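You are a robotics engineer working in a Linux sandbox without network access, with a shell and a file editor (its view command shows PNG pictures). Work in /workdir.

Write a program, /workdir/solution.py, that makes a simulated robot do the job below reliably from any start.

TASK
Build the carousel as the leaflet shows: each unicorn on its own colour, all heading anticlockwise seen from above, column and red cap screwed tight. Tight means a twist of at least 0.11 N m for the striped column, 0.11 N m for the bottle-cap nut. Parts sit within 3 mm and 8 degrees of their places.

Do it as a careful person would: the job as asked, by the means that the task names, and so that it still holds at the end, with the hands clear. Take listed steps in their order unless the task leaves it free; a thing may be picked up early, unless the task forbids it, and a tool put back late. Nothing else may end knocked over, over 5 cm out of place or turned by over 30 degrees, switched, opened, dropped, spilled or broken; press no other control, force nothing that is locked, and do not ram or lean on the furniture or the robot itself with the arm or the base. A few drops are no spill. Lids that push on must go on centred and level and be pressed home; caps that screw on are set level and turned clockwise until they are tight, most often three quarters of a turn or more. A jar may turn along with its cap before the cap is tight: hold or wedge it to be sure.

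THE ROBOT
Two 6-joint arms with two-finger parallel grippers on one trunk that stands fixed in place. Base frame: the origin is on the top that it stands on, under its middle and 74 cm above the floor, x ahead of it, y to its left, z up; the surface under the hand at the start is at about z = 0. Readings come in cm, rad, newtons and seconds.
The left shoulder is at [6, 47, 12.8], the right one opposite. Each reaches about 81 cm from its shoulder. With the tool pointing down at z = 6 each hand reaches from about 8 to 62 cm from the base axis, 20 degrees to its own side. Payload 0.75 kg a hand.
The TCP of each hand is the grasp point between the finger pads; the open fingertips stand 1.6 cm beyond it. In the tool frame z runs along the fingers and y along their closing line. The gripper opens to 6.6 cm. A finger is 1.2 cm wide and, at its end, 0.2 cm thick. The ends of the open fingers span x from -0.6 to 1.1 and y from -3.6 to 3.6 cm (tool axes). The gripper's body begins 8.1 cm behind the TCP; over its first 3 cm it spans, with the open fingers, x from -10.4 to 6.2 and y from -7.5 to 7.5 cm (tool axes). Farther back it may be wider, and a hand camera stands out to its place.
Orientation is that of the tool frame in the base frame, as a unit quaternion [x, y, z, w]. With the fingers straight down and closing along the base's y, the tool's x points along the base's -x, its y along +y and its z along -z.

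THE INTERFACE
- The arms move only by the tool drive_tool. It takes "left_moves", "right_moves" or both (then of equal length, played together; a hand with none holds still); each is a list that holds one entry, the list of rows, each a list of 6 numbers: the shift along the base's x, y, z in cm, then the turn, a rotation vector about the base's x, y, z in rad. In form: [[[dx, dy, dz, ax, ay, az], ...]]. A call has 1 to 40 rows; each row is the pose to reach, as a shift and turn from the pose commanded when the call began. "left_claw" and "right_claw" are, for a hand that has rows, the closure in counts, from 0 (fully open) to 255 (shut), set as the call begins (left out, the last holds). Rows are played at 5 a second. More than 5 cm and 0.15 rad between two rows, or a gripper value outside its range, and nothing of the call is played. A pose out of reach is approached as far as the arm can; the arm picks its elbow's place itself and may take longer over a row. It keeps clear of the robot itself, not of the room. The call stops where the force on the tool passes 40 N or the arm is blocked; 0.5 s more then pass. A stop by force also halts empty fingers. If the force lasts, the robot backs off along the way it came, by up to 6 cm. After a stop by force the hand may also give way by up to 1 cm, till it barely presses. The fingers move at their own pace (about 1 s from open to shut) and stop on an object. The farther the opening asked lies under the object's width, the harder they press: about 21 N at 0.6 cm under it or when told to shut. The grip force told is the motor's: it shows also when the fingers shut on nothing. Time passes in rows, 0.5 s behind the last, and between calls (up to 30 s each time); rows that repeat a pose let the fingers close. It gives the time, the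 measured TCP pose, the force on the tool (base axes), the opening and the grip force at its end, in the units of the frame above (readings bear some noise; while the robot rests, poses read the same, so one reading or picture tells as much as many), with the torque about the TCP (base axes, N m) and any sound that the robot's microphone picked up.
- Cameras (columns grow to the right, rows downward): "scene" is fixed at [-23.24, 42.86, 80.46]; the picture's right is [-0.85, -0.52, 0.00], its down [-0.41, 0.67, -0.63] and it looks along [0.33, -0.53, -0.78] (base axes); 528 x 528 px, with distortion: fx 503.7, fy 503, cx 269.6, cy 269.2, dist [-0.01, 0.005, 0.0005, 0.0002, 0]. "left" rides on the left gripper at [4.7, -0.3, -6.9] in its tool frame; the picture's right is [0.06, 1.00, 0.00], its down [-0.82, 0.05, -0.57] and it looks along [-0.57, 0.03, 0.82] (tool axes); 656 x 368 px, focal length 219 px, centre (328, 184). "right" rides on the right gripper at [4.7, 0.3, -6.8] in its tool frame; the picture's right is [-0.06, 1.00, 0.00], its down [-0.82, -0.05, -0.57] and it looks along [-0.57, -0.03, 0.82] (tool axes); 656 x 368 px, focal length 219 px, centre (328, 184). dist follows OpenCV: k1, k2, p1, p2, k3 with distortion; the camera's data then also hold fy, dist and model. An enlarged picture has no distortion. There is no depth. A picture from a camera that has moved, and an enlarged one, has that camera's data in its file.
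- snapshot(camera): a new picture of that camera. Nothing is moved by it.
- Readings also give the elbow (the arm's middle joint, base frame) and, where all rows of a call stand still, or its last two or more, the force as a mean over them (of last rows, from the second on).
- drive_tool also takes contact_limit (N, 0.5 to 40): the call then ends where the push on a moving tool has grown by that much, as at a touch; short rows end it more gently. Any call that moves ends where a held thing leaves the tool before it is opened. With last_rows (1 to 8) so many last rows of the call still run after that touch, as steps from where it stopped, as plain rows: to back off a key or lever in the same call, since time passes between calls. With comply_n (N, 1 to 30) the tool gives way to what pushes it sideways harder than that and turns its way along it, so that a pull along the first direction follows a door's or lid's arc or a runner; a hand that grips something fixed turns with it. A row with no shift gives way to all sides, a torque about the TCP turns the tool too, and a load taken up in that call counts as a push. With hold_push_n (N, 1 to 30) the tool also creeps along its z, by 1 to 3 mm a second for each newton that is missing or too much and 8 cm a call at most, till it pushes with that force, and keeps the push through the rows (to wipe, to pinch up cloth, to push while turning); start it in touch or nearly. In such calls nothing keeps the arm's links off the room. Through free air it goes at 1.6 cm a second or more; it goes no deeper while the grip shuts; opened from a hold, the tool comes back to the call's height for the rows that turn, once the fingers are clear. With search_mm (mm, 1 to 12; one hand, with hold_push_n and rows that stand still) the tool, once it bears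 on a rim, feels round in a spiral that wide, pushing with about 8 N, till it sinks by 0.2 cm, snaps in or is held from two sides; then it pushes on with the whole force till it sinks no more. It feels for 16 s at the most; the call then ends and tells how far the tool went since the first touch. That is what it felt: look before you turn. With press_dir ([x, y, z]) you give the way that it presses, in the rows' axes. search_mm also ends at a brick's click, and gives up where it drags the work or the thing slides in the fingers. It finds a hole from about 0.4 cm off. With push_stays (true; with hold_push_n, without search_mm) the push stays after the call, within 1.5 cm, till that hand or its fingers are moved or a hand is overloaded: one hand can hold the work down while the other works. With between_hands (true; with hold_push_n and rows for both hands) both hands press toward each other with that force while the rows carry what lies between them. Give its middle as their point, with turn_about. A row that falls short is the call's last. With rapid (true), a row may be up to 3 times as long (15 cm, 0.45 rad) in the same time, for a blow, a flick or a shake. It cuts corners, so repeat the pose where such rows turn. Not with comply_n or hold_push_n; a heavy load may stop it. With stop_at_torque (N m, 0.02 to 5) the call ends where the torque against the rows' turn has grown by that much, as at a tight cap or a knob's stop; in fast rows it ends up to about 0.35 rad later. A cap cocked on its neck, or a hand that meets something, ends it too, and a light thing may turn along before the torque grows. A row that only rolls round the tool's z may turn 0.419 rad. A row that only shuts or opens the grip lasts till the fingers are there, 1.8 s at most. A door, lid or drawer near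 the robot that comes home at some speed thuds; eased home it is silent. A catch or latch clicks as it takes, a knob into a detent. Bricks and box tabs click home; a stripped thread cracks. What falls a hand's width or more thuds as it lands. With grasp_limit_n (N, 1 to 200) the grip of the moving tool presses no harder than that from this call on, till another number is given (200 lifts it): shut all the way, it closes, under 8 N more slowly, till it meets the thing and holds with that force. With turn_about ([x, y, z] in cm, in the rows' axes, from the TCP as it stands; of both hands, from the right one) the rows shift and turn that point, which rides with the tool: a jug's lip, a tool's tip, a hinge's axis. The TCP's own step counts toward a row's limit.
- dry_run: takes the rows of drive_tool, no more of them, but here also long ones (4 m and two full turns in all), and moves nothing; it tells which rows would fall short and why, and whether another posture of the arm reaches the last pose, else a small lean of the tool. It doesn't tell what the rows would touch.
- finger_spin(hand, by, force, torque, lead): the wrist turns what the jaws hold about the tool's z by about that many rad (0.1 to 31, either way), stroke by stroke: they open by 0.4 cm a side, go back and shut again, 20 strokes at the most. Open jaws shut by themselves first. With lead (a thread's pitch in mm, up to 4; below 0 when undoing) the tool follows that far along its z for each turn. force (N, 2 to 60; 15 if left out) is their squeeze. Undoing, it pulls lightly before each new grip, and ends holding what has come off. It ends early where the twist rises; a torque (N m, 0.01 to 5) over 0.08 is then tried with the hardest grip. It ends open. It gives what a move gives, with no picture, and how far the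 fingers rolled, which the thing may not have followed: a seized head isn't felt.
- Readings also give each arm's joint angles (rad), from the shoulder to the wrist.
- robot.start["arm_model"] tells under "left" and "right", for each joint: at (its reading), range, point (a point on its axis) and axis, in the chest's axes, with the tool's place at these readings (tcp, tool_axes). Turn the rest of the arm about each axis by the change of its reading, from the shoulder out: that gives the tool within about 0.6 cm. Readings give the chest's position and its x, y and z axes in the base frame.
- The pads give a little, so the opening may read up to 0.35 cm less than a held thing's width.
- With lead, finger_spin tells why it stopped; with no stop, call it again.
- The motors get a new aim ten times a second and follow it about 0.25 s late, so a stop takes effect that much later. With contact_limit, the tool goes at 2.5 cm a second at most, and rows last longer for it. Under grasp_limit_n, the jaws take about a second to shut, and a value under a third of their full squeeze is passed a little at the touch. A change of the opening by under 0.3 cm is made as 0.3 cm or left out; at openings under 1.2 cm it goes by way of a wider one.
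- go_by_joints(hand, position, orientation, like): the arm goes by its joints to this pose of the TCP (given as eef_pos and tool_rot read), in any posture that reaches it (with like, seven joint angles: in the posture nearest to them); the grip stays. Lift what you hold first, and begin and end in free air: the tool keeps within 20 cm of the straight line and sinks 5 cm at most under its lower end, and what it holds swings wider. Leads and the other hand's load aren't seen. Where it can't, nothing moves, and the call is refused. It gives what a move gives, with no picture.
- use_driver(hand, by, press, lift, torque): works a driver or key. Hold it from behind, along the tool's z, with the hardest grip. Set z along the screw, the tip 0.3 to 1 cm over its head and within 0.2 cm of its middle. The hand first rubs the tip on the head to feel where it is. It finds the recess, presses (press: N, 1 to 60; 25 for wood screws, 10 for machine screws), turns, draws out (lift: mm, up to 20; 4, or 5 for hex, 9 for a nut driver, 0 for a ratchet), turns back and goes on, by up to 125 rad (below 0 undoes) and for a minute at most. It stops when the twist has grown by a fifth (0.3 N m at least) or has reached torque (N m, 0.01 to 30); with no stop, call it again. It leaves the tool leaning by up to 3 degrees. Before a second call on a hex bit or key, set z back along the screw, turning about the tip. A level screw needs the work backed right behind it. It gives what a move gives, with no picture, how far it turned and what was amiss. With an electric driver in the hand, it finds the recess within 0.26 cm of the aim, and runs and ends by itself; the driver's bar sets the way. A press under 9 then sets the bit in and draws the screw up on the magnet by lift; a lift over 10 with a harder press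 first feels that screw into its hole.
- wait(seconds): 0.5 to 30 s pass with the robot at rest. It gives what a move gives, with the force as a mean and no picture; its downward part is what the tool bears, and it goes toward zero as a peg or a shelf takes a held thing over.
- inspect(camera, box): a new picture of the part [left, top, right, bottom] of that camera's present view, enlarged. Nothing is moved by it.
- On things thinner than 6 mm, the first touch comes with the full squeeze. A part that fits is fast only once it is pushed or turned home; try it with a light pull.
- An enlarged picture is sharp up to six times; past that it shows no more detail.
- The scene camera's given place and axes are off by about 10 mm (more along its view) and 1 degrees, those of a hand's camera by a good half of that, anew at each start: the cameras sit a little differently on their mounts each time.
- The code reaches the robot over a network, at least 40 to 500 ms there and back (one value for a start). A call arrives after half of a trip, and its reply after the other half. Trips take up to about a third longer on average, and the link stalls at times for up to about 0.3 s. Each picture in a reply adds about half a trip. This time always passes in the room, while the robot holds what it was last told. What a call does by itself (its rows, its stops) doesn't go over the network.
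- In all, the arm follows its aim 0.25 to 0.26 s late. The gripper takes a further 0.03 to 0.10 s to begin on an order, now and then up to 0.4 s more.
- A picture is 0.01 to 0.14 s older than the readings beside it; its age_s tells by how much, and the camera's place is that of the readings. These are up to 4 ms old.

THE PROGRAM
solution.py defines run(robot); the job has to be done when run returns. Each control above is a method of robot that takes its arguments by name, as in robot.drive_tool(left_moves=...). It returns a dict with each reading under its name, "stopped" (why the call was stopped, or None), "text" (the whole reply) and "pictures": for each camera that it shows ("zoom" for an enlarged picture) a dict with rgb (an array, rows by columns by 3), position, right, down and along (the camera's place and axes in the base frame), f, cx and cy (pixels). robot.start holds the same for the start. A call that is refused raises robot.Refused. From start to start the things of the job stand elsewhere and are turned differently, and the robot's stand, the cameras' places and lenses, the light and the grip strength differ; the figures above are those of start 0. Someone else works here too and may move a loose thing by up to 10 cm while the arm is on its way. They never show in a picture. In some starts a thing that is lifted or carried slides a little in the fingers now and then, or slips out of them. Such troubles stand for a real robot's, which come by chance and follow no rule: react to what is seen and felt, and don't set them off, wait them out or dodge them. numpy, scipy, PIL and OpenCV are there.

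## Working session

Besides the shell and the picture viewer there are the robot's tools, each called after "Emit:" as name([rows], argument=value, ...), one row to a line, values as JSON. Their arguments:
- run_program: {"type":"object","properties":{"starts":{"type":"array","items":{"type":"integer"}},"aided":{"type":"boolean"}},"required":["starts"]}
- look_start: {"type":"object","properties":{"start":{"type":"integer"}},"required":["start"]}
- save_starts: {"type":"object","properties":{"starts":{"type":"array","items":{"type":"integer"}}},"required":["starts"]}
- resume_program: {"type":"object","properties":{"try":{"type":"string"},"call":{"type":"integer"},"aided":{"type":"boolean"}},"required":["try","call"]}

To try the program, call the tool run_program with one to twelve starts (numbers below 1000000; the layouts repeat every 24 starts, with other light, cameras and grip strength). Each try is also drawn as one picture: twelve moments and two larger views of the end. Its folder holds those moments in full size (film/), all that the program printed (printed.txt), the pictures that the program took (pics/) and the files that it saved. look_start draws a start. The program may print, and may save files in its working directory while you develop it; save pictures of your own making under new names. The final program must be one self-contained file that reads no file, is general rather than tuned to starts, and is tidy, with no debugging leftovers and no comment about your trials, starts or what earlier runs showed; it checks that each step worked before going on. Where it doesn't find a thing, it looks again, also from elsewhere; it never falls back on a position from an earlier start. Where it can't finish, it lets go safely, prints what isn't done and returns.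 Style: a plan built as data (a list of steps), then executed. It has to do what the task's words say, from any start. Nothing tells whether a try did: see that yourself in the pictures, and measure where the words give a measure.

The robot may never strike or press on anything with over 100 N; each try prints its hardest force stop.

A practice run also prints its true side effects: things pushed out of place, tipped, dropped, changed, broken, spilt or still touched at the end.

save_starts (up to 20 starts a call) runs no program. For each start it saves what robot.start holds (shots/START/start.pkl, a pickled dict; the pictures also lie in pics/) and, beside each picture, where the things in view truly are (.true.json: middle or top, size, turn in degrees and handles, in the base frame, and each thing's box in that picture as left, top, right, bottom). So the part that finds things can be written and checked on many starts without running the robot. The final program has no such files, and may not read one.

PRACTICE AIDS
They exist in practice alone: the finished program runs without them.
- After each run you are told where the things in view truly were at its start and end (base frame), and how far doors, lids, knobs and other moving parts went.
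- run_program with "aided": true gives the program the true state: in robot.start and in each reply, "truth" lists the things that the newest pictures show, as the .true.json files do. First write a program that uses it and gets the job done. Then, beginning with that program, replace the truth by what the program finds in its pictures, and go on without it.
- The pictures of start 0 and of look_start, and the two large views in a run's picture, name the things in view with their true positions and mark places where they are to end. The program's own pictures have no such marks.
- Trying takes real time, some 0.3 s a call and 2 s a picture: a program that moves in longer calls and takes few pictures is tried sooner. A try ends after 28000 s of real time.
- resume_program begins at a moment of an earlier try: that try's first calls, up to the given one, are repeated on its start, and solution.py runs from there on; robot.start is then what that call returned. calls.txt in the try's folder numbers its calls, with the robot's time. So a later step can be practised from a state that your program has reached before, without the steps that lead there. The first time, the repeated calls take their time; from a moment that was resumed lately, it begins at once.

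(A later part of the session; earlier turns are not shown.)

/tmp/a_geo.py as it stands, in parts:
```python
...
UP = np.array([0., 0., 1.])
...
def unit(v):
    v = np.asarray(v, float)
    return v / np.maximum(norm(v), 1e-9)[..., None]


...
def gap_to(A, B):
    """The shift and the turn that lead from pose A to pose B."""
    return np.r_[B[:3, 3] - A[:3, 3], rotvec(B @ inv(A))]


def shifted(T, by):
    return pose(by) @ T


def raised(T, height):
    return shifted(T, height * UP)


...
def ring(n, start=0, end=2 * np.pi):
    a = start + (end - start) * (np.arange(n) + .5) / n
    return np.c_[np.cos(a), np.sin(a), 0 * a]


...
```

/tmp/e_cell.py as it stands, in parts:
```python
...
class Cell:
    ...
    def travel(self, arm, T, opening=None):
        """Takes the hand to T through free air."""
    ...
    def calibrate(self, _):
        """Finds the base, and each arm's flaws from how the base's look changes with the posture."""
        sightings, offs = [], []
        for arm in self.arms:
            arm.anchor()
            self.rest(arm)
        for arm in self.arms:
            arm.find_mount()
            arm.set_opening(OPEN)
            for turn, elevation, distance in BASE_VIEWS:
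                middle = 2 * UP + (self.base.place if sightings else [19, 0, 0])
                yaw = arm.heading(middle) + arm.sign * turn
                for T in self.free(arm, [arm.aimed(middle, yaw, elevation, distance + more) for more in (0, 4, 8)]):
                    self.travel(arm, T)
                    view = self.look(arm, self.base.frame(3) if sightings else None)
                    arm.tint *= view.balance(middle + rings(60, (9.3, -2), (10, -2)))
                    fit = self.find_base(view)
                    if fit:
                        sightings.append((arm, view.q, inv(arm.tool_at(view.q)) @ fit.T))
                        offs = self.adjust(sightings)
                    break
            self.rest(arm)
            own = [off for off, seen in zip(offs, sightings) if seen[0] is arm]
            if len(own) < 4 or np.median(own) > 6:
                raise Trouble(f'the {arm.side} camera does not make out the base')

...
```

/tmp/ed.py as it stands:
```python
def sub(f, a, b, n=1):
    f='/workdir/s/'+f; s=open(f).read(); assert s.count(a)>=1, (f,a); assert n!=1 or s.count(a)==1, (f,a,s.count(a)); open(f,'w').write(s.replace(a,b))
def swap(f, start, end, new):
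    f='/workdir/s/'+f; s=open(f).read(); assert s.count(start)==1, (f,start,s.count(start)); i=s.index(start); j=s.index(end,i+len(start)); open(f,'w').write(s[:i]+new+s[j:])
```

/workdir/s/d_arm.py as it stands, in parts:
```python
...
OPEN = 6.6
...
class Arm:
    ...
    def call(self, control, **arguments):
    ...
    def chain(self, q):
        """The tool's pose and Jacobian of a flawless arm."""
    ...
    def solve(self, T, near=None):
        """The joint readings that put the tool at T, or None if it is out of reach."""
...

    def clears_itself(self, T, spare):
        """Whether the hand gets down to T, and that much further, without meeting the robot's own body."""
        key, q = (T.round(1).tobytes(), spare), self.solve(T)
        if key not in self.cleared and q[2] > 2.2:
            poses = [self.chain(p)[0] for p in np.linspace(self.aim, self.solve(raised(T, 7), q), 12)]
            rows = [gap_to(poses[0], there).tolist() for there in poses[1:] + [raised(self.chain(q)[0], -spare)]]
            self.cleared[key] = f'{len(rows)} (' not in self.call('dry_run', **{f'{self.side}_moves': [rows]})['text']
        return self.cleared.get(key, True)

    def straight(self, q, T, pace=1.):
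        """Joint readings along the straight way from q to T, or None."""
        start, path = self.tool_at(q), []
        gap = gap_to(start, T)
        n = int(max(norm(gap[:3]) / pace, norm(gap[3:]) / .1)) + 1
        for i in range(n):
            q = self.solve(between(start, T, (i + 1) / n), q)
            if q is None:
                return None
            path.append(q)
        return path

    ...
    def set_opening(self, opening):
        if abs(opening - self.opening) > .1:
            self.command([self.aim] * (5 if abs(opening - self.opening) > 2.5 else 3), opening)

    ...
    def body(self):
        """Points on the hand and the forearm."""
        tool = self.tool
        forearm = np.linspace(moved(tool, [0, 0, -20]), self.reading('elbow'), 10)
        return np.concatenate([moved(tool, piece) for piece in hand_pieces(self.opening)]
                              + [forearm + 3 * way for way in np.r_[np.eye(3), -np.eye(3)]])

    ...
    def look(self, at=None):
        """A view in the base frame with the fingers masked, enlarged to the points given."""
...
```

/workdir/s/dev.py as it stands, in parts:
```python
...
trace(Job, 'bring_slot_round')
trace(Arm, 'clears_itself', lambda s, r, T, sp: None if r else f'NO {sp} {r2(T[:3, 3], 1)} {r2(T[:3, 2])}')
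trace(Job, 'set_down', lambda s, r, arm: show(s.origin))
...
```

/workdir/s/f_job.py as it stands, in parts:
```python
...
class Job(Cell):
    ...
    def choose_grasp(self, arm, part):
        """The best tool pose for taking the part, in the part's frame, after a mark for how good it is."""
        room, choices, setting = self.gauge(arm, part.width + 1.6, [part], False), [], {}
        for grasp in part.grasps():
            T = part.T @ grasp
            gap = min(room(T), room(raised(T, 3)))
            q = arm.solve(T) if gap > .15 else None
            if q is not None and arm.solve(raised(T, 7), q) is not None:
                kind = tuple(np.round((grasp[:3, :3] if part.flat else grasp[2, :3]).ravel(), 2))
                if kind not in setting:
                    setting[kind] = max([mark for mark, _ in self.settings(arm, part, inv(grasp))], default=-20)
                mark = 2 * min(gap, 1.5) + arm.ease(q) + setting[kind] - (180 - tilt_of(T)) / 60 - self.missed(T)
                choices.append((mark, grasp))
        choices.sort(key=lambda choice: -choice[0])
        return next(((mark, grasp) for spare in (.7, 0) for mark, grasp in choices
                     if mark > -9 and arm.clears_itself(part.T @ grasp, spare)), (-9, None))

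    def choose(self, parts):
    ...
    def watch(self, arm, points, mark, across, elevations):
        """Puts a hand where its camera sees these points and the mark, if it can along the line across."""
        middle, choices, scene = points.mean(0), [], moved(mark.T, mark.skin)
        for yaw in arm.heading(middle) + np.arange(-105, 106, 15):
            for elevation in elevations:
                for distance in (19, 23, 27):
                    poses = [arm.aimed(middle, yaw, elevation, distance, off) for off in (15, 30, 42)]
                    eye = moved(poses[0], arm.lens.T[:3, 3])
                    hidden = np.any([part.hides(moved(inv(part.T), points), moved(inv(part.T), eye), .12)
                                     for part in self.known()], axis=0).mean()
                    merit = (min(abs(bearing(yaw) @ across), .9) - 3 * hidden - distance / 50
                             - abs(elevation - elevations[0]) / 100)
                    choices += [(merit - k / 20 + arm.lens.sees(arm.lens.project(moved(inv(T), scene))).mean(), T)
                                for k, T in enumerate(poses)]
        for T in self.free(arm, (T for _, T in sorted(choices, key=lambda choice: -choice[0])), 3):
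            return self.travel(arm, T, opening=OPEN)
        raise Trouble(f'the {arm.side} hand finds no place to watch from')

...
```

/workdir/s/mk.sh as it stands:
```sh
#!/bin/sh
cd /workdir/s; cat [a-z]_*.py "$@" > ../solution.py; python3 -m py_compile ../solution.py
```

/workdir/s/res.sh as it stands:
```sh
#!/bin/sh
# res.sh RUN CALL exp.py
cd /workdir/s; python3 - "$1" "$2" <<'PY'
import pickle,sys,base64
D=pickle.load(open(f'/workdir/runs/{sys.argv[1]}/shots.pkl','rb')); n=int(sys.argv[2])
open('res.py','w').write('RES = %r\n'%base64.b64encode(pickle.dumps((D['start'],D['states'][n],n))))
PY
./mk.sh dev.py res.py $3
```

```bash
cd /workdir/s; python - <<'E'
exec(open('/tmp/ed.py').read())
swap('d_arm.py','    def clears_itself(self, T, spare):','    def straight(','''    def clears_itself(self, T, opening, spare):
        """Whether the hand gets down to T at this opening, with that much to spare toward the robot's own body."""
        key, q = (T.round(1).tobytes(), self.load or opening, spare), self.solve(T)
        if key not in self.cleared and q[2] > 2.2:
            if not self.load:
                self.set_opening(opening)
            poses = [self.chain(p)[0] for p in np.linspace(self.aim, self.solve(raised(T, 7), q), 12)]
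            poses.append(shifted(self.chain(q)[0], spare * (unit((self.shoulder - T[:3, 3]) * [1, 1, 0]) - UP)))
            rows = [gap_to(poses[0], there).tolist() for there in poses[1:]]
            self.cleared[key] = f'{len(rows)} (' not in self.call('dry_run', **{f'{self.side}_moves': [rows]})['text']
        return self.cleared.get(key, True)

''')
sub('f_job.py','''        return next(((mark, grasp) for spare in (.7, 0) for mark, grasp in choices
                     if mark > -9 and arm.clears_itself(part.T @ grasp, spare)), (-9, None))
''','''        margins = (OPEN, .6), (part.width + 1.6, .6), (part.width + 1.6, 0)
        return next(((mark, grasp) for opening, spare in margins for mark, grasp in choices
                     if mark > -9 and arm.clears_itself(part.T @ grasp, opening, spare)), (-9, None))
''')
sub('e_cell.py','''                self.travel(arm, T)
                views.append(self.look(arm, middle + ring(8) * radius))''','''                self.travel(arm, T, opening=OPEN)
                views.append(self.look(arm, middle + ring(8) * radius))''')
sub('dev.py',"lambda s, r, T, sp: None if r else f'NO {sp} ","lambda s, r, T, op, sp: None if r else f'NO {op} {sp} ")
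E
./res.sh 077_start146 399; grep "== cap on" ../runs/077_start148/log.txt
```

```text
1003 c447 == cap on the stud
```

Emit:
resume_program(try="077_start146", call=399)

```text
start 146: the program ran to its end; ended at 1055 s after 148 calls; force stops 0; side effects: none; picture: runs/083_start146/film.png
truly, at the start (base frame, cm): carousel base middle [19.3, 0.0, 3.8], turned -85.0 degrees; wooden spacer middle [-1.8, 22.2, 1.1], turned -110.0 degrees; carousel deck middle [3.9, -25.3, 1.6], turned -70.0 degrees; pink carousel unicorn middle [8.5, 25.7, 4.2], turned -90.0 degrees; yellow carousel unicorn middle [2.5, 25.7, 4.2], turned -90.0 degrees; green carousel unicorn middle [14.5, 25.6, 4.2], turned -90.0 degrees; blue carousel unicorn middle [8.5, 16.7, 4.2], turned -90.0 degrees; purple carousel unicorn middle [14.5, 16.6, 4.2], turned -90.0 degrees; striped canopy middle [22.8, -35.4, 2.9], turned 1.0 degrees; striped column middle [22.6, 16.6, 6.8], turned 90.0 degrees; bottle-cap nut middle [8.3, 33.7, 0.7], turned 132.0 degrees; carousel leaflet middle [43.2, 4.4, 13.3], turned -96.0 degrees; rider board middle [13.1, 21.2, 1.1], turned -90.0 degrees; canopy board middle [12.7, -25.3, 0.3], turned -90.0 degrees
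truly, at the end (base frame, cm): carousel base middle [19.2, -0.2, 3.8], turned -85.0 degrees; carousel deck middle [19.2, -0.2, 5.4], turned -134.0 degrees; pink carousel unicorn middle [15.4, 3.5, 8.3], turned -134.0 degrees; yellow carousel unicorn middle [14.3, -2.8, 8.3], turned -63.0 degrees; green carousel unicorn middle [20.2, -5.7, 8.3], turned 10.0 degrees; blue carousel unicorn middle [24.7, -1.0, 8.3], turned 82.0 degrees; purple carousel unicorn middle [21.6, 4.6, 8.3], turned 154.0 degrees; striped canopy middle [19.2, -0.2, 15.6], turned 9.0 degrees; striped column middle [19.2, -0.2, 12.7], turned 89.0 degrees; bottle-cap nut middle [19.2, -0.2, 18.7], turned 145.0 degrees; canopy board middle [12.7, -25.3, 0.3], turned -90.0 degrees; rider board middle [13.1, 21.8, 1.1], turned -91.0 degrees; carousel leaflet middle [43.2, 4.4, 13.3], turned -96.0 degrees
1055 c547 s16 wall 386 peak MB 135
```

```bash
cd /workdir; f=$(ls -d runs/*_start146 | tail -1)/log.txt; grep -v -E 'relax|clears_itself' $f | cut -c1-200 | head -24; grep -o 'NO [0-9.]* [0-9.]*' $f | sort | uniq -c
```

```text
842 c399 == cap on the stud
846 c435 choose 1.8 left cap
854 c438 refit cap 1x[#0 sh 0.97 sup 72 d [-0.07, -0.36, 0.52] [1.7, -3.4, 0.1]]
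862 c443 settle n3 [0.01, -0.24, 0.04] [-0.5, 0.0, -0.1]
862 c444 refit cap 1x[#1 sh 0.95 sup 70 d [0.02, -0.06, -0.1] [0.6, 0.4, -0.0]]
867 c446 settle n2 [0.04, -0.02, -0.14] [0.0, 0.1, -0.1]
869 c447 take left cap grip [0.78, 0.0, 1.66] [-0.6, 0.0, -0.8] F [-2.1, 0.2, 0.2] M [-0.05, -0.08, -0.03] open 2.94
872 c449 check_load 1x[#2 sh 1.00 sup 46 d [0.03, -0.01, 0.12] [-0.0, -1.0, 0.0]] part [8.63, 33.53, 4.93] yaw 0.1 tilt [0.2, 0.1] 
881 c452 check_load 1x[#3 sh 0.95 sup 44 d [-0.02, 0.0, 0.03] [0.1, 0.1, -0.0]] part [19.64, 0.17, 21.06] yaw -149.3 tilt [-0.3, 0.7] 
882 c453 settle n1 [-0.02, 0.03, 0.02] [0.0, 0.2, 0.2]
886 c454 watch [13.5, -7.5, 24.4] [0.44, 0.42, -0.79]
886 c455 register True 5x[#4 sh 0.61 sup 97 d [0.38, 0.25, -0.48] [-0.2, 0.0, -0.0]]
886 c456 register True 1x[#5 sh 0.68 sup 150 d [0.11, -0.19, -0.02] [0.1, -0.0, -0.0]]
886 c456 measure 1x[#4,5 sh 0.96 sup 73 d [-0.11, 0.01, 0.19] [-0.2, -1.6, 0.1]] off [0.09, -0.13, 1.77] [-0.9, -1.7, -74.8]
890 c458 settle n2 [-0.01, -0.02, 0.12] [-0.2, -0.1, 0.0]
890 c458 line_up 
895 c460 press_to True to -0.37 at 0.60 F [-0.6, -3.0, 7.7] M [-0.2, -0.11, 0.05] open 2.94
895 c461 register True 5x[#6 sh 0.65 sup 81 d [-0.52, 0.0, -0.45] [0.1, -0.0, 0.0]]
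895 c462 register True 1x[#7 sh 0.69 sup 131 d [0.1, -0.24, 0.09] [0.4, 0.1, -0.0]]
895 c462 measure 5x[#6,7 sh 0.81 sup 60 d [-0.08, -0.08, -0.09] [-0.1, -1.8, 0.1]] off [-0.1, -0.12, 0.67] [10.1, 11.8, -74.6]
895 c462 gets_home False off [-0.1, -0.12, 0.67] [10.1, 11.8, -74.6]
898 c464 register True 1x[#8 sh 0.67 sup 94 d [-0.01, -0.01, -0.01] [-0.1, 0.1, -0.0]]
898 c465 register True 1x[#9 sh 0.71 sup 154 d [0.13, -0.2, 0.04] [0.2, -0.2, 0.0]]
898 c465 measure 1x[#8,9 sh 0.94 sup 66 d [0.01, 0.07, -0.03] [0.1, -0.1, -0.1]] off [0.07, -0.22, 1.62] [-0.2, -0.2, -75.2]
      5 NO 4.6 0.6
     29 NO 6.6 0.6
```

```bash
cd /workdir; f=$(ls -d runs/*_start146 | tail -1)/log.txt; grep -v -E 'relax|clears_itself|register' $f | cut -c1-170 | sed -n 19,34p; cd s; ./res.sh 077_start148 447
```

```text
902 c467 settle n2 [-0.05, -0.07, 0.07] [-0.2, 0.1, -0.1]
902 c467 line_up 
904 c468 press_to True to -0.37 at 0.41 F [0.6, -4.6, 7.0] M [0.38, 0.14, -0.03] open 2.94
904 c470 measure 1x[#10,11 sh 0.91 sup 66 d [-0.01, -0.04, 0.03] [-0.1, -0.7, 0.1]] off [-0.06, -0.08, 0.36] [-0.9, -1.6, -75.0]
904 c470 gets_home True off [-0.06, -0.08, 0.36] [-0.9, -1.6, -75.0]
904 c470 insert [-0.06, -0.08, 0.36] [-0.9, -1.6, -75.0] F [0.6, -4.6, 7.0] M [0.38, 0.14, -0.03] open 2.94
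916 c474 watch [23.0, -9.0, 24.7] [-0.12, 0.56, -0.82]
916 c475 fit_seated 0.88 [0.01, -0.03, 0.03] [2.4, 0.8, 0.0]
916 c475 check_seat cap 1x[#12 sh 0.88 sup 56 d [0.01, -0.03, 0.03] [2.4, 0.8, 0.0]] [19.69, -0.08, 18.51] yaw -149.0 tilt [-0.1, -0.3]  base 
916 c475 == cap screwed tight
923 c478 refit cap 1x[#13 sh 0.91 sup 57 d [0.14, 0.25, 0.25] [-0.3, 0.7, 0.0]]
930 c482 settle n2 [0.03, 0.04, -0.06] [0.1, -0.0, -0.0]
930 c483 refit cap 1x[#14 sh 0.88 sup 60 d [-0.0, 0.03, -0.08] [0.2, 0.2, -0.0]]
932 c484 settle n1 [-0.05, 0.07, -0.01] [0.1, -0.1, -0.1]
934 c485 take right cap grip [0.26, 0.0, 1.98] [0.0, 0.0, -1.0] F [0.5, 0.3, -0.3] M [0.07, 0.0, 0.06] open 2.91
946 c489 spin False 2.8 push 15.00
```

Emit:
resume_program(try="077_start148", call=447)

```text
start 148: the program ran to its end; ended at 1197 s after 99 calls; force stops 0; side effects: none; picture: runs/084_start148/film.png
truly, at the start (base frame, cm): carousel base middle [20.1, -2.1, 3.8], turned -14.0 degrees; wooden spacer middle [-1.2, 17.8, 1.3], turned 104.0 degrees; carousel deck middle [5.7, -22.0, 1.6], turned 7.0 degrees; pink carousel unicorn middle [7.4, 24.4, 4.2], turned -94.0 degrees; yellow carousel unicorn middle [1.4, 24.8, 4.2], turned -94.0 degrees; green carousel unicorn middle [13.4, 24.0, 4.2], turned -94.0 degrees; blue carousel unicorn middle [6.9, 15.4, 4.2], turned -94.0 degrees; purple carousel unicorn middle [12.8, 15.0, 4.2], turned -94.0 degrees; striped canopy middle [23.5, -25.8, 3.0], turned 90.0 degrees; striped column middle [20.9, 14.5, 6.8], turned 86.0 degrees; bottle-cap nut middle [10.6, 32.6, 0.7], turned 14.0 degrees; carousel leaflet middle [44.1, -7.5, 13.3], turned -87.0 degrees; canopy board middle [14.7, -25.8, 0.3], turned -90.0 degrees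; rider board middle [11.7, 19.6, 1.1], turned -94.0 degrees
truly, at the end (base frame, cm): carousel base middle [19.8, -1.7, 3.8], turned -14.0 degrees; carousel deck middle [19.8, -1.8, 5.4], turned -64.0 degrees; yellow carousel unicorn middle [20.6, -7.5, 8.3], turned 8.0 degrees; green carousel unicorn middle [25.0, -2.7, 8.3], turned 80.0 degrees; blue carousel unicorn middle [22.4, 3.2, 8.3], turned 150.0 degrees; purple carousel unicorn middle [16.1, 2.2, 8.3], turned -136.0 degrees; striped canopy middle [19.8, -1.6, 15.6], turned 94.0 degrees; striped column middle [19.8, -1.7, 12.7], turned 70.0 degrees; bottle-cap nut middle [19.8, -1.7, 18.7], turned -144.0 degrees; canopy board middle [14.7, -25.8, 0.3], turned -90.0 degrees; rider board middle [11.7, 19.8, 1.1], turned -94.0 degrees; carousel leaflet middle [44.1, -7.5, 13.3], turned -87.0 degrees
1197 c546 s16 wall 317 peak MB 136
```

```bash
cd /workdir; f=$(ls -d runs/*_start148 | tail -1)/log.txt; grep -v -E 'relax|clears_itself|register' $f | cut -c1-170 | head -24; grep -o 'NO [0-9.]* [0-9.]*' $f | sort | uniq -c
```

```text
1003 c447 == cap on the stud
1003 c452 choose 2.9 left cap
1008 c454 refit cap 1x[#0 sh 0.78 sup 49 d [0.09, -0.0, 0.62] [-3.4, 1.0, -0.1]]
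1015 c458 settle n2 [0.07, 0.03, -0.04] [0.0, 0.0, -0.1]
1015 c459 refit cap 1x[#1 sh 0.85 sup 55 d [0.04, -0.01, -0.05] [-3.5, 0.1, -0.0]]
1016 c460 settle n1 [0.04, -0.13, 0.1] [-0.2, -0.1, 0.3]
1018 c461 take left cap grip [0.44, -0.0, 2.03] [-0.0, 0.0, -1.0] F [-1.7, 4.8, 6.4] M [0.05, 0.0, 0.01] open 2.9
1021 c463 check_load 1x[#2 sh 0.94 sup 42 d [-0.03, -0.0, 0.2] [-0.1, 2.7, 0.0]] part [10.28, 32.84, 4.94] yaw -0.3 tilt [-0.8, 1.2] 
1027 c465 check_load 1x[#3 sh 0.96 sup 43 d [0.04, -0.0, -0.04] [0.0, 1.2, 0.0]] part [20.03, -1.56, 20.53] yaw 26.6 tilt [0.4, -0.8] 
1028 c466 settle n1 [0.08, -0.08, -0.38] [0.4, 0.1, 0.0]
1033 c467 watch [10.7, -10.3, 25.6] [0.45, 0.41, -0.79]
1033 c469 measure 1x[#4,5 sh 0.81 sup 66 d [-0.06, 0.02, 0.1] [-1.0, 0.5, 0.1]] off [0.16, -0.37, 1.37] [0.4, -1.0, 75.0]
1035 c470 settle n1 [-0.07, 0.1, 0.07] [0.0, -0.1, 0.1]
1035 c472 measure 1x[#6,7 sh 0.84 sup 68 d [0.02, -0.0, -0.01] [-0.2, 0.8, 0.0]] off [-0.1, 0.12, 1.51] [0.6, -0.2, 75.1]
1037 c473 settle n1 [0.03, -0.05, -0.07] [-0.1, 0.1, -0.2]
1037 c473 line_up 
1039 c474 press_to True to -0.37 at 0.44 F [4.5, -17.2, 12.3] M [0.51, -0.11, 0.09] open 2.88
1039 c476 measure 1x[#8,9 sh 0.80 sup 67 d [0.01, 0.04, 0.08] [-1.3, 0.7, 0.1]] off [0.03, 0.0, 0.36] [-0.8, -1.4, 75.0]
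1039 c476 gets_home True off [0.03, 0.0, 0.36] [-0.8, -1.4, 75.0]
1039 c476 insert [0.03, 0.0, 0.36] [-0.8, -1.4, 75.0] F [4.5, -17.2, 12.3] M [0.51, -0.11, 0.09] open 2.88
1051 c480 watch [24.1, -9.0, 24.1] [-0.26, 0.5, -0.82]
1051 c481 fit_seated 0.72 [0.01, -0.02, -0.01] [2.1, 1.4, 0.0]
1051 c481 check_seat cap 1x[#10 sh 0.72 sup 47 d [0.01, -0.02, -0.01] [2.1, 1.4, 0.0]] [20.09, -1.35, 18.6] yaw 26.6 tilt [-0.3, -0.3]  base 
1051 c481 == cap screwed tight
      4 NO 6.6 0.6
```

```bash
cd /workdir/w; timeout 500 python mock.py 7 0.03 2>&1 | tail -8; cd ../s; ./mk.sh dev.py; awk 'length>120' [a-g]_*.py
```

```text
802 c389 s13 Trouble: the carousel is not where it was.
909 c443 s16 The carousel is built.
909 c443 s16 wall 71 peak MB 152
```

Emit:
run_program(starts=[155,156,157,158,159,160,161,162,163,167,170,172])

```text
start 155: the program ran to its end; ended at 1082 s after 489 calls; force stops 0; side effects: none; picture: runs/085_start155/film.png
truly, at the start (base frame, cm): carousel base middle [18.6, -2.9, 3.8], turned -25.0 degrees; wooden spacer middle [3.7, 16.3, 1.3], turned 130.0 degrees; carousel deck middle [3.0, -24.3, 1.6], turned -92.0 degrees; pink carousel unicorn middle [7.9, 24.0, 4.2], turned -90.0 degrees; yellow carousel unicorn middle [1.9, 24.0, 4.2], turned -90.0 degrees; green carousel unicorn middle [13.9, 24.0, 4.2], turned -90.0 degrees; blue carousel unicorn middle [7.9, 15.0, 4.2], turned -90.0 degrees; purple carousel unicorn middle [13.9, 15.0, 4.2], turned -90.0 degrees; striped canopy middle [22.5, -28.5, 3.0], turned 85.0 degrees; striped column middle [22.0, 15.0, 6.8], turned 90.0 degrees; bottle-cap nut middle [15.0, 31.8, 0.7], turned -66.0 degrees; carousel leaflet middle [44.7, 8.2, 13.3], turned -81.0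 degrees; rider board middle [12.5, 19.5, 1.1], turned -90.0 degrees; canopy board middle [13.8, -27.7, 0.3], turned -95.0 degrees
truly, at the end (base frame, cm): carousel base middle [18.6, -3.1, 3.8], turned -24.0 degrees; carousel deck middle [18.6, -3.2, 5.4], turned 172.0 degrees; pink carousel unicorn middle [19.4, 2.6, 8.3], turned 172.0 degrees; yellow carousel unicorn middle [13.4, -0.6, 8.3], turned -116.0 degrees; green carousel unicorn middle [14.6, -7.4, 8.3], turned -44.0 degrees; blue carousel unicorn middle [21.4, -8.3, 8.3], turned 28.0 degrees; purple carousel unicorn middle [23.9, -2.2, 8.3], turned 100.0 degrees; striped canopy middle [18.5, -3.1, 15.6], turned 57.0 degrees; striped column middle [18.6, -3.1, 12.7], turned 91.0 degrees; bottle-cap nut middle [18.6, -3.1, 18.7], turned 44.0 degrees; canopy board middle [13.8, -27.7, 0.3], turned -95.0 degrees; rider board middle [12.4, 20.1, 1.1], turned -90.0 degrees; carousel leaflet middle [44.7, 8.2, 13.3], turned -81.0 degrees
1082 c489 s16 The carousel is built.
1082 c489 s16 wall 1587 peak MB 169

start 156: the program ran to its end; ended at 1058 s after 517 calls; force stops 0; side effects: none; picture: runs/085_start156/film.png
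truly, at the start (base frame, cm): carousel base middle [20.0, -0.4, 3.8], turned -85.0 degrees; wooden spacer middle [2.5, 18.7, 1.3], turned -38.0 degrees; carousel deck middle [6.0, -28.9, 1.6], turned -3.0 degrees; pink carousel unicorn middle [9.7, 25.8, 4.2], turned -86.0 degrees; yellow carousel unicorn middle [3.8, 25.4, 4.2], turned -86.0 degrees; green carousel unicorn middle [15.7, 26.2, 4.2], turned -86.0 degrees; blue carousel unicorn middle [10.3, 16.8, 4.2], turned -86.0 degrees; purple carousel unicorn middle [16.3, 17.2, 4.2], turned -86.0 degrees; striped canopy middle [22.3, -21.5, 3.0], turned 89.0 degrees; striped column middle [24.4, 17.7, 6.8], turned 94.0 degrees; bottle-cap nut middle [19.9, 27.6, 1.3], turned 0.0 degrees; carousel leaflet middle [42.6, -3.1, 13.3], turned -90.0 degrees; rider board middle [14.6, 21.6, 1.1], turned -86.0 degrees; canopy board middle [13.5, -21.4, 0.3], turned -91.0 degrees
truly, at the end (base frame, cm): carousel base middle [20.0, 0.3, 3.8], turned -85.0 degrees; carousel deck middle [20.1, 0.4, 5.4], turned 14.0 degrees; pink carousel unicorn middle [21.3, -4.8, 8.3], turned 14.0 degrees; yellow carousel unicorn middle [25.8, 0.0, 8.3], turned 86.0 degrees; blue carousel unicorn middle [15.5, 4.1, 8.3], turned -130.0 degrees; purple carousel unicorn middle [15.3, -2.6, 8.3], turned -57.0 degrees; striped canopy middle [20.0, 0.2, 15.6], turned 131.0 degrees; striped column middle [20.0, 0.3, 12.7], turned 94.0 degrees; bottle-cap nut middle [20.0, 0.3, 18.7], turned -179.0 degrees; rider board middle [14.7, 21.7, 1.1], turned -87.0 degrees; canopy board middle [13.5, -21.4, 0.3], turned -91.0 degrees; carousel leaflet middle [42.6, -3.1, 13.3], turned -90.0 degrees
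1058 c517 s16 The carousel is built.
1058 c517 s16 wall 1534 peak MB 169

start 157: the program ran to its end; ended at 1223 s after 521 calls; force stops 0; side effects: none; picture: runs/085_start157/film.png
truly, at the start (base frame, cm): carousel base middle [17.5, -1.0, 3.8], turned -107.0 degrees; wooden spacer middle [-1.3, 27.8, 1.1], turned 147.0 degrees; carousel deck middle [0.9, -29.6, 1.6], turned -78.0 degrees; pink carousel unicorn middle [8.7, 24.5, 4.2], turned -92.0 degrees; yellow carousel unicorn middle [2.7, 24.7, 4.2], turned -92.0 degrees; green carousel unicorn middle [14.7, 24.3, 4.2], turned -92.0 degrees; blue carousel unicorn middle [8.4, 15.5, 4.2], turned -92.0 degrees; purple carousel unicorn middle [14.4, 15.3, 4.2], turned -92.0 degrees; striped canopy middle [23.2, -27.5, 3.0], turned -171.0 degrees; striped column middle [22.5, 15.0, 6.8], turned 88.0 degrees; bottle-cap nut middle [20.8, 26.9, 1.3], turned -113.0 degrees; carousel leaflet middle [43.4, 4.0, 13.3], turned -91.0 degrees; rider board middle [13.1, 19.8, 1.1], turned -92.0 degrees; canopy board middle [12.5, -23.4, 0.3], turned -85.0 degrees
truly, at the end (base frame, cm): carousel base middle [17.5, -0.9, 3.8], turned -107.0 degrees; carousel deck middle [17.5, -1.0, 5.4], turned -50.0 degrees; pink carousel unicorn middle [13.2, -4.5, 8.3], turned -50.0 degrees; yellow carousel unicorn middle [19.5, -5.9, 8.3], turned 22.0 degrees; green carousel unicorn middle [23.0, -0.6, 8.3], turned 94.0 degrees; striped canopy middle [17.5, -1.0, 15.6], turned -158.0 degrees; striped column middle [17.5, -0.9, 12.7], turned 88.0 degrees; bottle-cap nut middle [17.5, -0.9, 18.7], turned 80.0 degrees; canopy board middle [12.5, -23.4, 0.3], turned -85.0 degrees; rider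 board middle [12.9, 20.7, 1.1], turned -93.0 degrees; carousel leaflet middle [43.4, 4.0, 13.3], turned -91.0 degrees
1223 c521 s16 The carousel is built.
1223 c521 s16 wall 1682 peak MB 169

start 158: the program ran to its end; ended at 1065 s after 535 calls; force stops 0; side effects: none; picture: runs/085_start158/film.png
truly, at the start (base frame, cm): carousel base middle [19.8, -4.8, 3.8], turned 116.0 degrees; wooden spacer middle [21.6, 9.9, 1.0], turned 61.0 degrees; carousel deck middle [2.0, -29.0, 1.6], turned 25.0 degrees; pink carousel unicorn middle [7.9, 24.0, 4.2], turned -90.0 degrees; yellow carousel unicorn middle [1.9, 24.0, 4.2], turned -90.0 degrees; green carousel unicorn middle [13.9, 24.0, 4.2], turned -90.0 degrees; blue carousel unicorn middle [7.9, 15.0, 4.2], turned -90.0 degrees; purple carousel unicorn middle [13.9, 15.0, 4.2], turned -90.0 degrees; striped canopy middle [26.4, -33.3, 2.8], turned 174.0 degrees; striped column middle [22.0, 15.0, 6.8], turned 90.0 degrees; bottle-cap nut middle [13.8, 33.2, 0.7], turned -87.0 degrees; carousel leaflet middle [42.8, 0.8, 13.3], turned -89.0 degrees; canopy board middle [13.5, -25.5, 0.3], turned -90.0 degrees; rider board middle [12.5, 19.5, 1.1], turned -90.0 degrees
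truly, at the end (base frame, cm): carousel base middle [19.7, -5.0, 3.8], turned 118.0 degrees; carousel deck middle [19.7, -4.9, 5.4], turned 50.0 degrees; pink carousel unicorn middle [24.1, -8.7, 8.3], turned 50.0 degrees; yellow carousel unicorn middle [24.6, -1.9, 8.3], turned 122.0 degrees; green carousel unicorn middle [18.3, 0.7, 8.3], turned -166.0 degrees; blue carousel unicorn middle [14.1, -4.5, 8.3], turned -95.0 degrees; purple carousel unicorn middle [17.6, -9.9, 8.3], turned -22.0 degrees; striped canopy middle [19.8, -5.0, 15.6], turned -139.0 degrees; striped column middle [19.7, -5.0, 12.7], turned 137.0 degrees; bottle-cap nut middle [19.7, -5.0, 18.7], turned -44.0 degrees; canopy board middle [13.5, -25.5, 0.3], turned -90.0 degrees; rider board middle [12.5, 19.9, 1.1], turned -91.0 degrees; carousel leaflet middle [42.8, 0.8, 13.3], turned -89.0 degrees
1065 c535 s16 The carousel is built.
1065 c535 s16 wall 1547 peak MB 171

start 159: the program ran to its end; ended at 1050 s after 486 calls; force stops 0; side effects: none; picture: runs/085_start159/film.png
truly, at the start (base frame, cm): carousel base middle [16.0, 4.0, 3.8], turned 81.0 degrees; wooden spacer middle [0.6, 18.6, 1.3], turned -73.0 degrees; carousel deck middle [4.3, -27.8, 1.6], turned 158.0 degrees; pink carousel unicorn middle [5.7, 30.4, 4.2], turned -90.0 degrees; yellow carousel unicorn middle [-0.3, 30.5, 4.2], turned -90.0 degrees; green carousel unicorn middle [11.7, 30.4, 4.2], turned -90.0 degrees; blue carousel unicorn middle [5.6, 21.4, 4.2], turned -90.0 degrees; purple carousel unicorn middle [11.6, 21.4, 4.2], turned -90.0 degrees; striped canopy middle [22.5, -18.6, 3.0], turned -84.0 degrees; striped column middle [19.7, 21.3, 6.8], turned 90.0 degrees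; bottle-cap nut middle [21.0, 39.0, 0.7], turned 10.0 degrees; coin chute middle [33.0, -64.5, 4.6], turned 180.0 degrees; carousel leaflet middle [45.6, 12.3, 13.3], turned -101.0 degrees; green coin tube middle [20.8, -75.2, 3.5], turned 90.0 degrees; canopy board middle [14.1, -22.9, 0.3], turned -90.0 degrees; rider board middle [10.3, 25.9, 1.1], turned -90.0 degrees
truly, at the end (base frame, cm): carousel base middle [16.1, 4.1, 3.8], turned 82.0 degrees; carousel deck middle [16.1, 4.2, 5.4], turned 108.0 degrees; pink carousel unicorn middle [21.3, 6.1, 8.3], turned 108.0 degrees; green carousel unicorn middle [10.5, 5.9, 8.3], turned -108.0 degrees; blue carousel unicorn middle [13.0, -0.6, 8.3], turned -36.0 degrees; purple carousel unicorn middle [19.2, -0.2, 8.3], turned 36.0 degrees; striped canopy middle [16.1, 4.0, 15.6], turned -89.0 degrees; striped column middle [16.1, 4.1, 12.7], turned 90.0 degrees; bottle-cap nut middle [16.1, 4.1, 18.7], turned 148.0 degrees; canopy board middle [14.1, -22.9, 0.3], turned -90.0 degrees; rider board middle [10.3, 26.2, 1.1], turned -90.0 degrees; carousel leaflet middle [45.6, 12.3, 13.3], turned -101.0 degrees
1050 c486 s16 The carousel is built.
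1050 c486 s16 wall 1518 peak MB 170

start 160: the program ran to its end; ended at 1015 s after 501 calls; force stops 0; side effects: none; picture: runs/085_start160/film.png
truly, at the start (base frame, cm): carousel base middle [16.2, -2.3, 3.8], turned 173.0 degrees; wooden spacer middle [-1.7, 16.7, 1.3], turned 173.0 degrees; carousel deck middle [3.0, -26.3, 1.6], turned 96.0 degrees; pink carousel unicorn middle [7.7, 25.4, 4.2], turned -96.0 degrees; yellow carousel unicorn middle [1.8, 26.0, 4.2], turned -96.0 degrees; green carousel unicorn middle [13.7, 24.8, 4.2], turned -96.0 degrees; blue carousel unicorn middle [6.9, 16.5, 4.2], turned -96.0 degrees; purple carousel unicorn middle [12.8, 15.9, 4.2], turned -96.0 degrees; striped canopy middle [21.7, -26.1, 3.0], turned -165.0 degrees; striped column middle [20.9, 15.1, 6.8], turned 84.0 degrees; bottle-cap nut middle [18.5, 26.6, 1.3], turned 70.0 degrees; carousel leaflet middle [44.7, -14.7, 13.3], turned -90.0 degrees; rider board middle [11.9, 20.5, 1.1], turned -96.0 degrees; canopy board middle [12.8, -23.1, 0.3], turned -89.0 degrees
truly, at the end (base frame, cm): carousel base middle [16.2, -2.3, 3.8], turned 173.0 degrees; carousel deck middle [16.3, -2.2, 5.4], turned 20.0 degrees; pink carousel unicorn middle [18.2, -7.8, 8.3], turned 20.0 degrees; yellow carousel unicorn middle [21.8, -2.1, 8.3], turned 92.0 degrees; green carousel unicorn middle [17.6, 2.9, 8.3], turned 164.0 degrees; blue carousel unicorn middle [11.5, 0.9, 8.3], turned -124.0 degrees; purple carousel unicorn middle [11.8, -5.7, 8.3], turned -52.0 degrees; striped canopy middle [16.1, -2.3, 15.6], turned -131.0 degrees; striped column middle [16.2, -2.3, 12.7], turned 86.0 degrees; bottle-cap nut middle [16.2, -2.3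, 18.7], turned -176.0 degrees; canopy board middle [12.8, -23.1, 0.3], turned -89.0 degrees; rider board middle [12.2, 20.7, 1.1], turned -95.0 degrees; carousel leaflet middle [44.7, -14.7, 13.3], turned -90.0 degrees
1015 c501 s16 The carousel is built.
1015 c501 s16 wall 1459 peak MB 170

start 161: the program ran to its end; ended at 1043 s after 503 calls; force stops 0; side effects: none; picture: runs/085_start161/film.png
truly, at the start (base frame, cm): carousel base middle [19.4, -2.9, 3.8], turned -129.0 degrees; wooden spacer middle [17.7, 17.5, 1.3], turned 52.0 degrees; carousel deck middle [6.3, -29.3, 1.6], turned -142.0 degrees; pink carousel unicorn middle [8.1, 23.7, 4.2], turned -89.0 degrees; yellow carousel unicorn middle [2.1, 23.6, 4.2], turned -89.0 degrees; green carousel unicorn middle [14.1, 23.7, 4.2], turned -89.0 degrees; blue carousel unicorn middle [8.2, 14.7, 4.2], turned -89.0 degrees; purple carousel unicorn middle [14.2, 14.7, 4.2], turned -89.0 degrees; striped canopy middle [25.0, -33.8, 2.9], turned -89.0 degrees; striped column middle [22.3, 14.8, 6.8], turned 91.0 degrees; bottle-cap nut middle [18.2, 31.1, 0.7], turned 3.0 degrees; carousel leaflet middle [46.3, -4.6, 13.3], turned -92.0 degrees; rider board middle [12.7, 19.2, 1.1], turned -89.0 degrees; canopy board middle [14.4, -24.9, 0.3], turned -92.0 degrees
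truly, at the end (base frame, cm): carousel base middle [19.6, -2.6, 3.8], turned -129.0 degrees; carousel deck middle [19.7, -2.6, 5.4], turned 8.0 degrees; pink carousel unicorn middle [20.3, -8.0, 8.3], turned 8.0 degrees; yellow carousel unicorn middle [25.3, -3.7, 8.3], turned 80.0 degrees; green carousel unicorn middle [22.4, 2.5, 8.3], turned 152.0 degrees; blue carousel unicorn middle [15.7, 1.4, 8.3], turned -136.0 degrees; purple carousel unicorn middle [14.8, -5.0, 8.3], turned -64.0 degrees; striped canopy middle [19.6, -2.6, 15.6], turned -52.0 degrees; striped column middle [19.6, -2.6, 12.7], turned 92.0 degrees; bottle-cap nut middle [19.6, -2.6, 18.7], turned 167.0 degrees; canopy board middle [14.4, -24.9, 0.3], turned -92.0 degrees; rider board middle [12.6, 20.0, 1.1], turned -90.0 degrees; carousel leaflet middle [46.3, -4.6, 13.3], turned -92.0 degrees
1043 c503 s16 The carousel is built.
1043 c503 s16 wall 1567 peak MB 169

start 162: the program ran to its end; ended at 1203 s after 531 calls; force stops 0; side effects: none; picture: runs/085_start162/film.png
truly, at the start (base frame, cm): carousel base middle [17.9, -0.5, 3.8], turned 178.0 degrees; wooden spacer middle [3.2, 12.2, 1.3], turned -171.0 degrees; carousel deck middle [3.0, -19.5, 1.6], turned -167.0 degrees; pink carousel unicorn middle [6.9, 23.3, 4.2], turned -91.0 degrees; yellow carousel unicorn middle [0.9, 23.5, 4.2], turned -91.0 degrees; green carousel unicorn middle [12.9, 23.2, 4.2], turned -91.0 degrees; blue carousel unicorn middle [6.7, 14.3, 4.2], turned -91.0 degrees; purple carousel unicorn middle [12.7, 14.2, 4.2], turned -91.0 degrees; striped canopy middle [21.1, -25.0, 3.0], turned 91.0 degrees; striped column middle [20.7, 14.0, 6.8], turned 89.0 degrees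; bottle-cap nut middle [14.2, 32.5, 0.7], turned 153.0 degrees; carousel leaflet middle [46.8, 2.5, 13.3], turned -75.0 degrees; rider board middle [11.3, 18.7, 1.1], turned -91.0 degrees; canopy board middle [12.3, -25.2, 0.3], turned -89.0 degrees
truly, at the end (base frame, cm): carousel base middle [17.9, -0.4, 3.8], turned 178.0 degrees; carousel deck middle [18.0, -0.4, 5.4], turned -36.0 degrees; yellow carousel unicorn middle [21.1, -4.7, 8.3], turned 36.0 degrees; green carousel unicorn middle [23.2, 1.4, 8.3], turned 108.0 degrees; blue carousel unicorn middle [17.9, 5.3, 8.3], turned -180.0 degrees; purple carousel unicorn middle [12.3, 1.4, 8.3], turned -108.0 degrees; striped canopy middle [17.9, -0.3, 15.6], turned 116.0 degrees; striped column middle [17.9, -0.4, 12.7], turned 85.0 degrees; bottle-cap nut middle [17.9, -0.4, 18.7], turned 35.0 degrees; canopy board middle [12.3, -25.2, 0.3], turned -89.0 degrees; rider board middle [11.3, 18.8, 1.1], turned -91.0 degrees; carousel leaflet middle [46.8, 2.5, 13.3], turned -75.0 degrees
1203 c531 s16 The carousel is built.
1203 c531 s16 wall 1677 peak MB 170

start 163: the program ran to its end; ended at 1160 s after 520 calls; force stops 0; side effects: none; picture: runs/085_start163/film.png
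truly, at the start (base frame, cm): carousel base middle [16.6, -2.6, 3.8], turned -7.0 degrees; wooden spacer middle [2.5, 18.1, 1.3], turned -129.0 degrees; carousel deck middle [1.5, -28.6, 1.6], turned -144.0 degrees; pink carousel unicorn middle [9.8, 24.4, 4.2], turned -91.0 degrees; yellow carousel unicorn middle [3.8, 24.4, 4.2], turned -91.0 degrees; green carousel unicorn middle [15.8, 24.3, 4.2], turned -91.0 degrees; blue carousel unicorn middle [9.7, 15.4, 4.2], turned -91.0 degrees; purple carousel unicorn middle [15.7, 15.3, 4.2], turned -91.0 degrees; striped canopy middle [23.9, -33.4, 2.9], turned -92.0 degrees; striped column middle [23.8, 15.2, 6.8], turned 89.0 degrees; bottle-cap nut middle [14.3, 32.0, 0.7], turned 81.0 degrees; carousel leaflet middle [45.7, 3.5, 13.3], turned -86.0 degrees; rider board middle [14.3, 19.8, 1.1], turned -91.0 degrees; canopy board middle [13.2, -26.7, 0.3], turned -90.0 degrees
truly, at the end (base frame, cm): carousel base middle [16.7, -2.9, 3.8], turned -6.0 degrees; carousel deck middle [16.7, -2.9, 5.4], turned -124.0 degrees; pink carousel unicorn middle [11.9, 0.4, 8.3], turned -124.0 degrees; yellow carousel unicorn middle [12.1, -6.4, 8.3], turned -52.0 degrees; green carousel unicorn middle [18.6, -8.2, 8.3], turned 20.0 degrees; blue carousel unicorn middle [22.1, -2.8, 8.3], turned 92.0 degrees; purple carousel unicorn middle [18.3, 2.3, 8.3], turned 164.0 degrees; striped canopy middle [16.7, -3.0, 15.6], turned -46.0 degrees; striped column middle [16.7, -2.9, 12.7], turned 90.0 degrees; bottle-cap nut middle [16.7, -2.9, 18.7], turned -122.0 degrees; canopy board middle [13.2, -26.7, 0.3], turned -90.0 degrees; rider board middle [14.3, 20.1, 1.1], turned -90.0 degrees; carousel leaflet middle [45.7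, 3.5, 13.3], turned -86.0 degrees
1160 c520 s16 The carousel is built.
1160 c520 s16 wall 1658 peak MB 170

start 167: the program ran to its end; ended at 1181 s after 536 calls; force stops 0; side effects: none; picture: runs/085_start167/film.png
truly, at the start (base frame, cm): carousel base middle [16.5, 0.6, 3.8], turned 100.0 degrees; wooden spacer middle [29.3, -16.3, 1.3], turned -145.0 degrees; carousel deck middle [29.4, 25.8, 1.6], turned 4.0 degrees; pink carousel unicorn middle [20.3, -24.4, 4.2], turned 89.0 degrees; yellow carousel unicorn middle [26.3, -24.5, 4.2], turned 89.0 degrees; green carousel unicorn middle [14.3, -24.3, 4.2], turned 89.0 degrees; blue carousel unicorn middle [20.5, -15.4, 4.2], turned 89.0 degrees; purple carousel unicorn middle [14.5, -15.3, 4.2], turned 89.0 degrees; striped canopy middle [7.0, 27.1, 3.0], turned -87.0 degrees; striped column middle [6.4, -15.1, 6.8], turned -91.0 degrees; bottle-cap nut middle [20.0, -33.6, 0.7], turned 83.0 degrees; rider board middle [15.8, -19.8, 1.1], turned 89.0 degrees; canopy board middle [15.8, 27.6, 0.3], turned 93.0 degrees
truly, at the end (base frame, cm): carousel base middle [16.8, 0.2, 3.8], turned 99.0 degrees; wooden spacer middle [16.8, 0.3, 3.7], turned -91.0 degrees; carousel deck middle [16.7, 0.3, 5.4], turned 90.0 degrees; pink carousel unicorn middle [22.4, 0.2, 8.3], turned 89.0 degrees; yellow carousel unicorn middle [18.2, 5.6, 8.3], turned 162.0 degrees; green carousel unicorn middle [12.2, 3.5, 8.3], turned -126.0 degrees; blue carousel unicorn middle [12.2, -3.1, 8.3], turned -54.0 degrees; purple carousel unicorn middle [18.4, -5.1, 8.3], turned 19.0 degrees; striped canopy middle [16.8, 0.2, 15.6], turned -113.0 degrees; striped column middle [16.8, 0.2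, 12.7], turned -89.0 degrees; bottle-cap nut middle [16.8, 0.2, 18.7], turned -102.0 degrees; canopy board middle [15.8, 27.6, 0.3], turned 93.0 degrees; rider board middle [15.6, -20.4, 1.1], turned 89.0 degrees; carousel leaflet middle [-16.1, 9.8, 13.3], turned 89.0 degrees
1180 c536 s16 The carousel is built.
1180 c536 s16 wall 1624 peak MB 169

start 170: the program ran to its end; ended at 1139 s after 523 calls; force stops 0; side effects: none; picture: runs/085_start170/film.png
truly, at the start (base frame, cm): carousel base middle [19.3, 0.0, 3.8], turned -85.0 degrees; wooden spacer middle [-1.8, 22.2, 1.1], turned -110.0 degrees; carousel deck middle [3.9, -25.3, 1.6], turned -70.0 degrees; pink carousel unicorn middle [8.5, 25.7, 4.2], turned -90.0 degrees; yellow carousel unicorn middle [2.5, 25.7, 4.2], turned -90.0 degrees; green carousel unicorn middle [14.5, 25.6, 4.2], turned -90.0 degrees; blue carousel unicorn middle [8.5, 16.7, 4.2], turned -90.0 degrees; purple carousel unicorn middle [14.5, 16.6, 4.2], turned -90.0 degrees; striped canopy middle [22.8, -35.4, 2.9], turned 1.0 degrees; striped column middle [22.6, 16.6, 6.8], turned 90.0 degrees; bottle-cap nut middle [8.3, 33.7, 0.7], turned 132.0 degrees; carousel leaflet middle [43.2, 4.4, 13.3], turned -96.0 degrees; rider board middle [13.1, 21.2, 1.1], turned -90.0 degrees; canopy board middle [12.7, -25.3, 0.3], turned -90.0 degrees
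truly, at the end (base frame, cm): carousel base middle [19.2, 0.0, 3.8], turned -85.0 degrees; carousel deck middle [19.3, -0.1, 5.4], turned -61.0 degrees; pink carousel unicorn middle [14.5, -2.5, 8.3], turned -61.0 degrees; yellow carousel unicorn middle [20.2, -5.3, 8.3], turned 11.0 degrees; green carousel unicorn middle [25.0, -0.8, 8.3], turned 83.0 degrees; blue carousel unicorn middle [21.6, 5.1, 8.3], turned 154.0 degrees; purple carousel unicorn middle [15.2, 3.9, 8.3], turned -133.0 degrees; striped canopy middle [19.1, 0.0, 15.6], turned 83.0 degrees; striped column middle [19.2, 0.0, 12.7], turned 90.0 degrees; bottle-cap nut middle [19.2, 0.0, 18.7], turned 145.0 degrees; canopy board middle [12.7, -25.3, 0.3], turned -90.0 degrees; rider board middle [13.1, 21.8, 1.1], turned -91.0 degrees; carousel leaflet middle [43.2, 4.4, 13.3], turned -96.0 degrees
1139 c523 s16 The carousel is built.
1139 c523 s16 wall 1652 peak MB 169

start 172: the program ran to its end; ended at 1144 s after 518 calls; force stops 0; side effects: none; picture: runs/085_start172/film.png
truly, at the start (base frame, cm): carousel base middle [20.1, -2.1, 3.8], turned -14.0 degrees; wooden spacer middle [-1.2, 17.8, 1.3], turned 104.0 degrees; carousel deck middle [5.7, -22.0, 1.6], turned 7.0 degrees; pink carousel unicorn middle [7.4, 24.4, 4.2], turned -94.0 degrees; yellow carousel unicorn middle [1.4, 24.8, 4.2], turned -94.0 degrees; green carousel unicorn middle [13.4, 24.0, 4.2], turned -94.0 degrees; blue carousel unicorn middle [6.9, 15.4, 4.2], turned -94.0 degrees; purple carousel unicorn middle [12.8, 15.0, 4.2], turned -94.0 degrees; striped canopy middle [23.5, -25.8, 3.0], turned 90.0 degrees; striped column middle [20.9, 14.5, 6.8], turned 86.0 degrees; bottle-cap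 nut middle [10.6, 32.6, 0.7], turned 14.0 degrees; carousel leaflet middle [44.1, -7.5, 13.3], turned -87.0 degrees; canopy board middle [14.7, -25.8, 0.3], turned -90.0 degrees; rider board middle [11.7, 19.6, 1.1], turned -94.0 degrees
truly, at the end (base frame, cm): carousel base middle [20.0, -1.6, 3.8], turned -14.0 degrees; carousel deck middle [20.0, -1.7, 5.4], turned -68.0 degrees; pink carousel unicorn middle [15.0, -3.6, 8.3], turned -68.0 degrees; yellow carousel unicorn middle [20.3, -7.0, 8.3], turned 4.0 degrees; green carousel unicorn middle [25.1, -3.0, 8.3], turned 76.0 degrees; blue carousel unicorn middle [23.0, 3.2, 8.3], turned 147.0 degrees; striped canopy middle [19.9, -1.7, 15.6], turned 74.0 degrees; striped column middle [20.0, -1.6, 12.7], turned 83.0 degrees; bottle-cap nut middle [20.0, -1.6, 18.7], turned -168.0 degrees; canopy board middle [14.7, -25.8, 0.3], turned -90.0 degrees; rider board middle [11.7, 19.8, 1.1], turned -93.0 degrees; carousel leaflet middle [44.1, -7.5, 13.3], turned -87.0 degrees
1144 c518 s16 The carousel is built.
1144 c518 s16 wall 1612 peak MB 169
```

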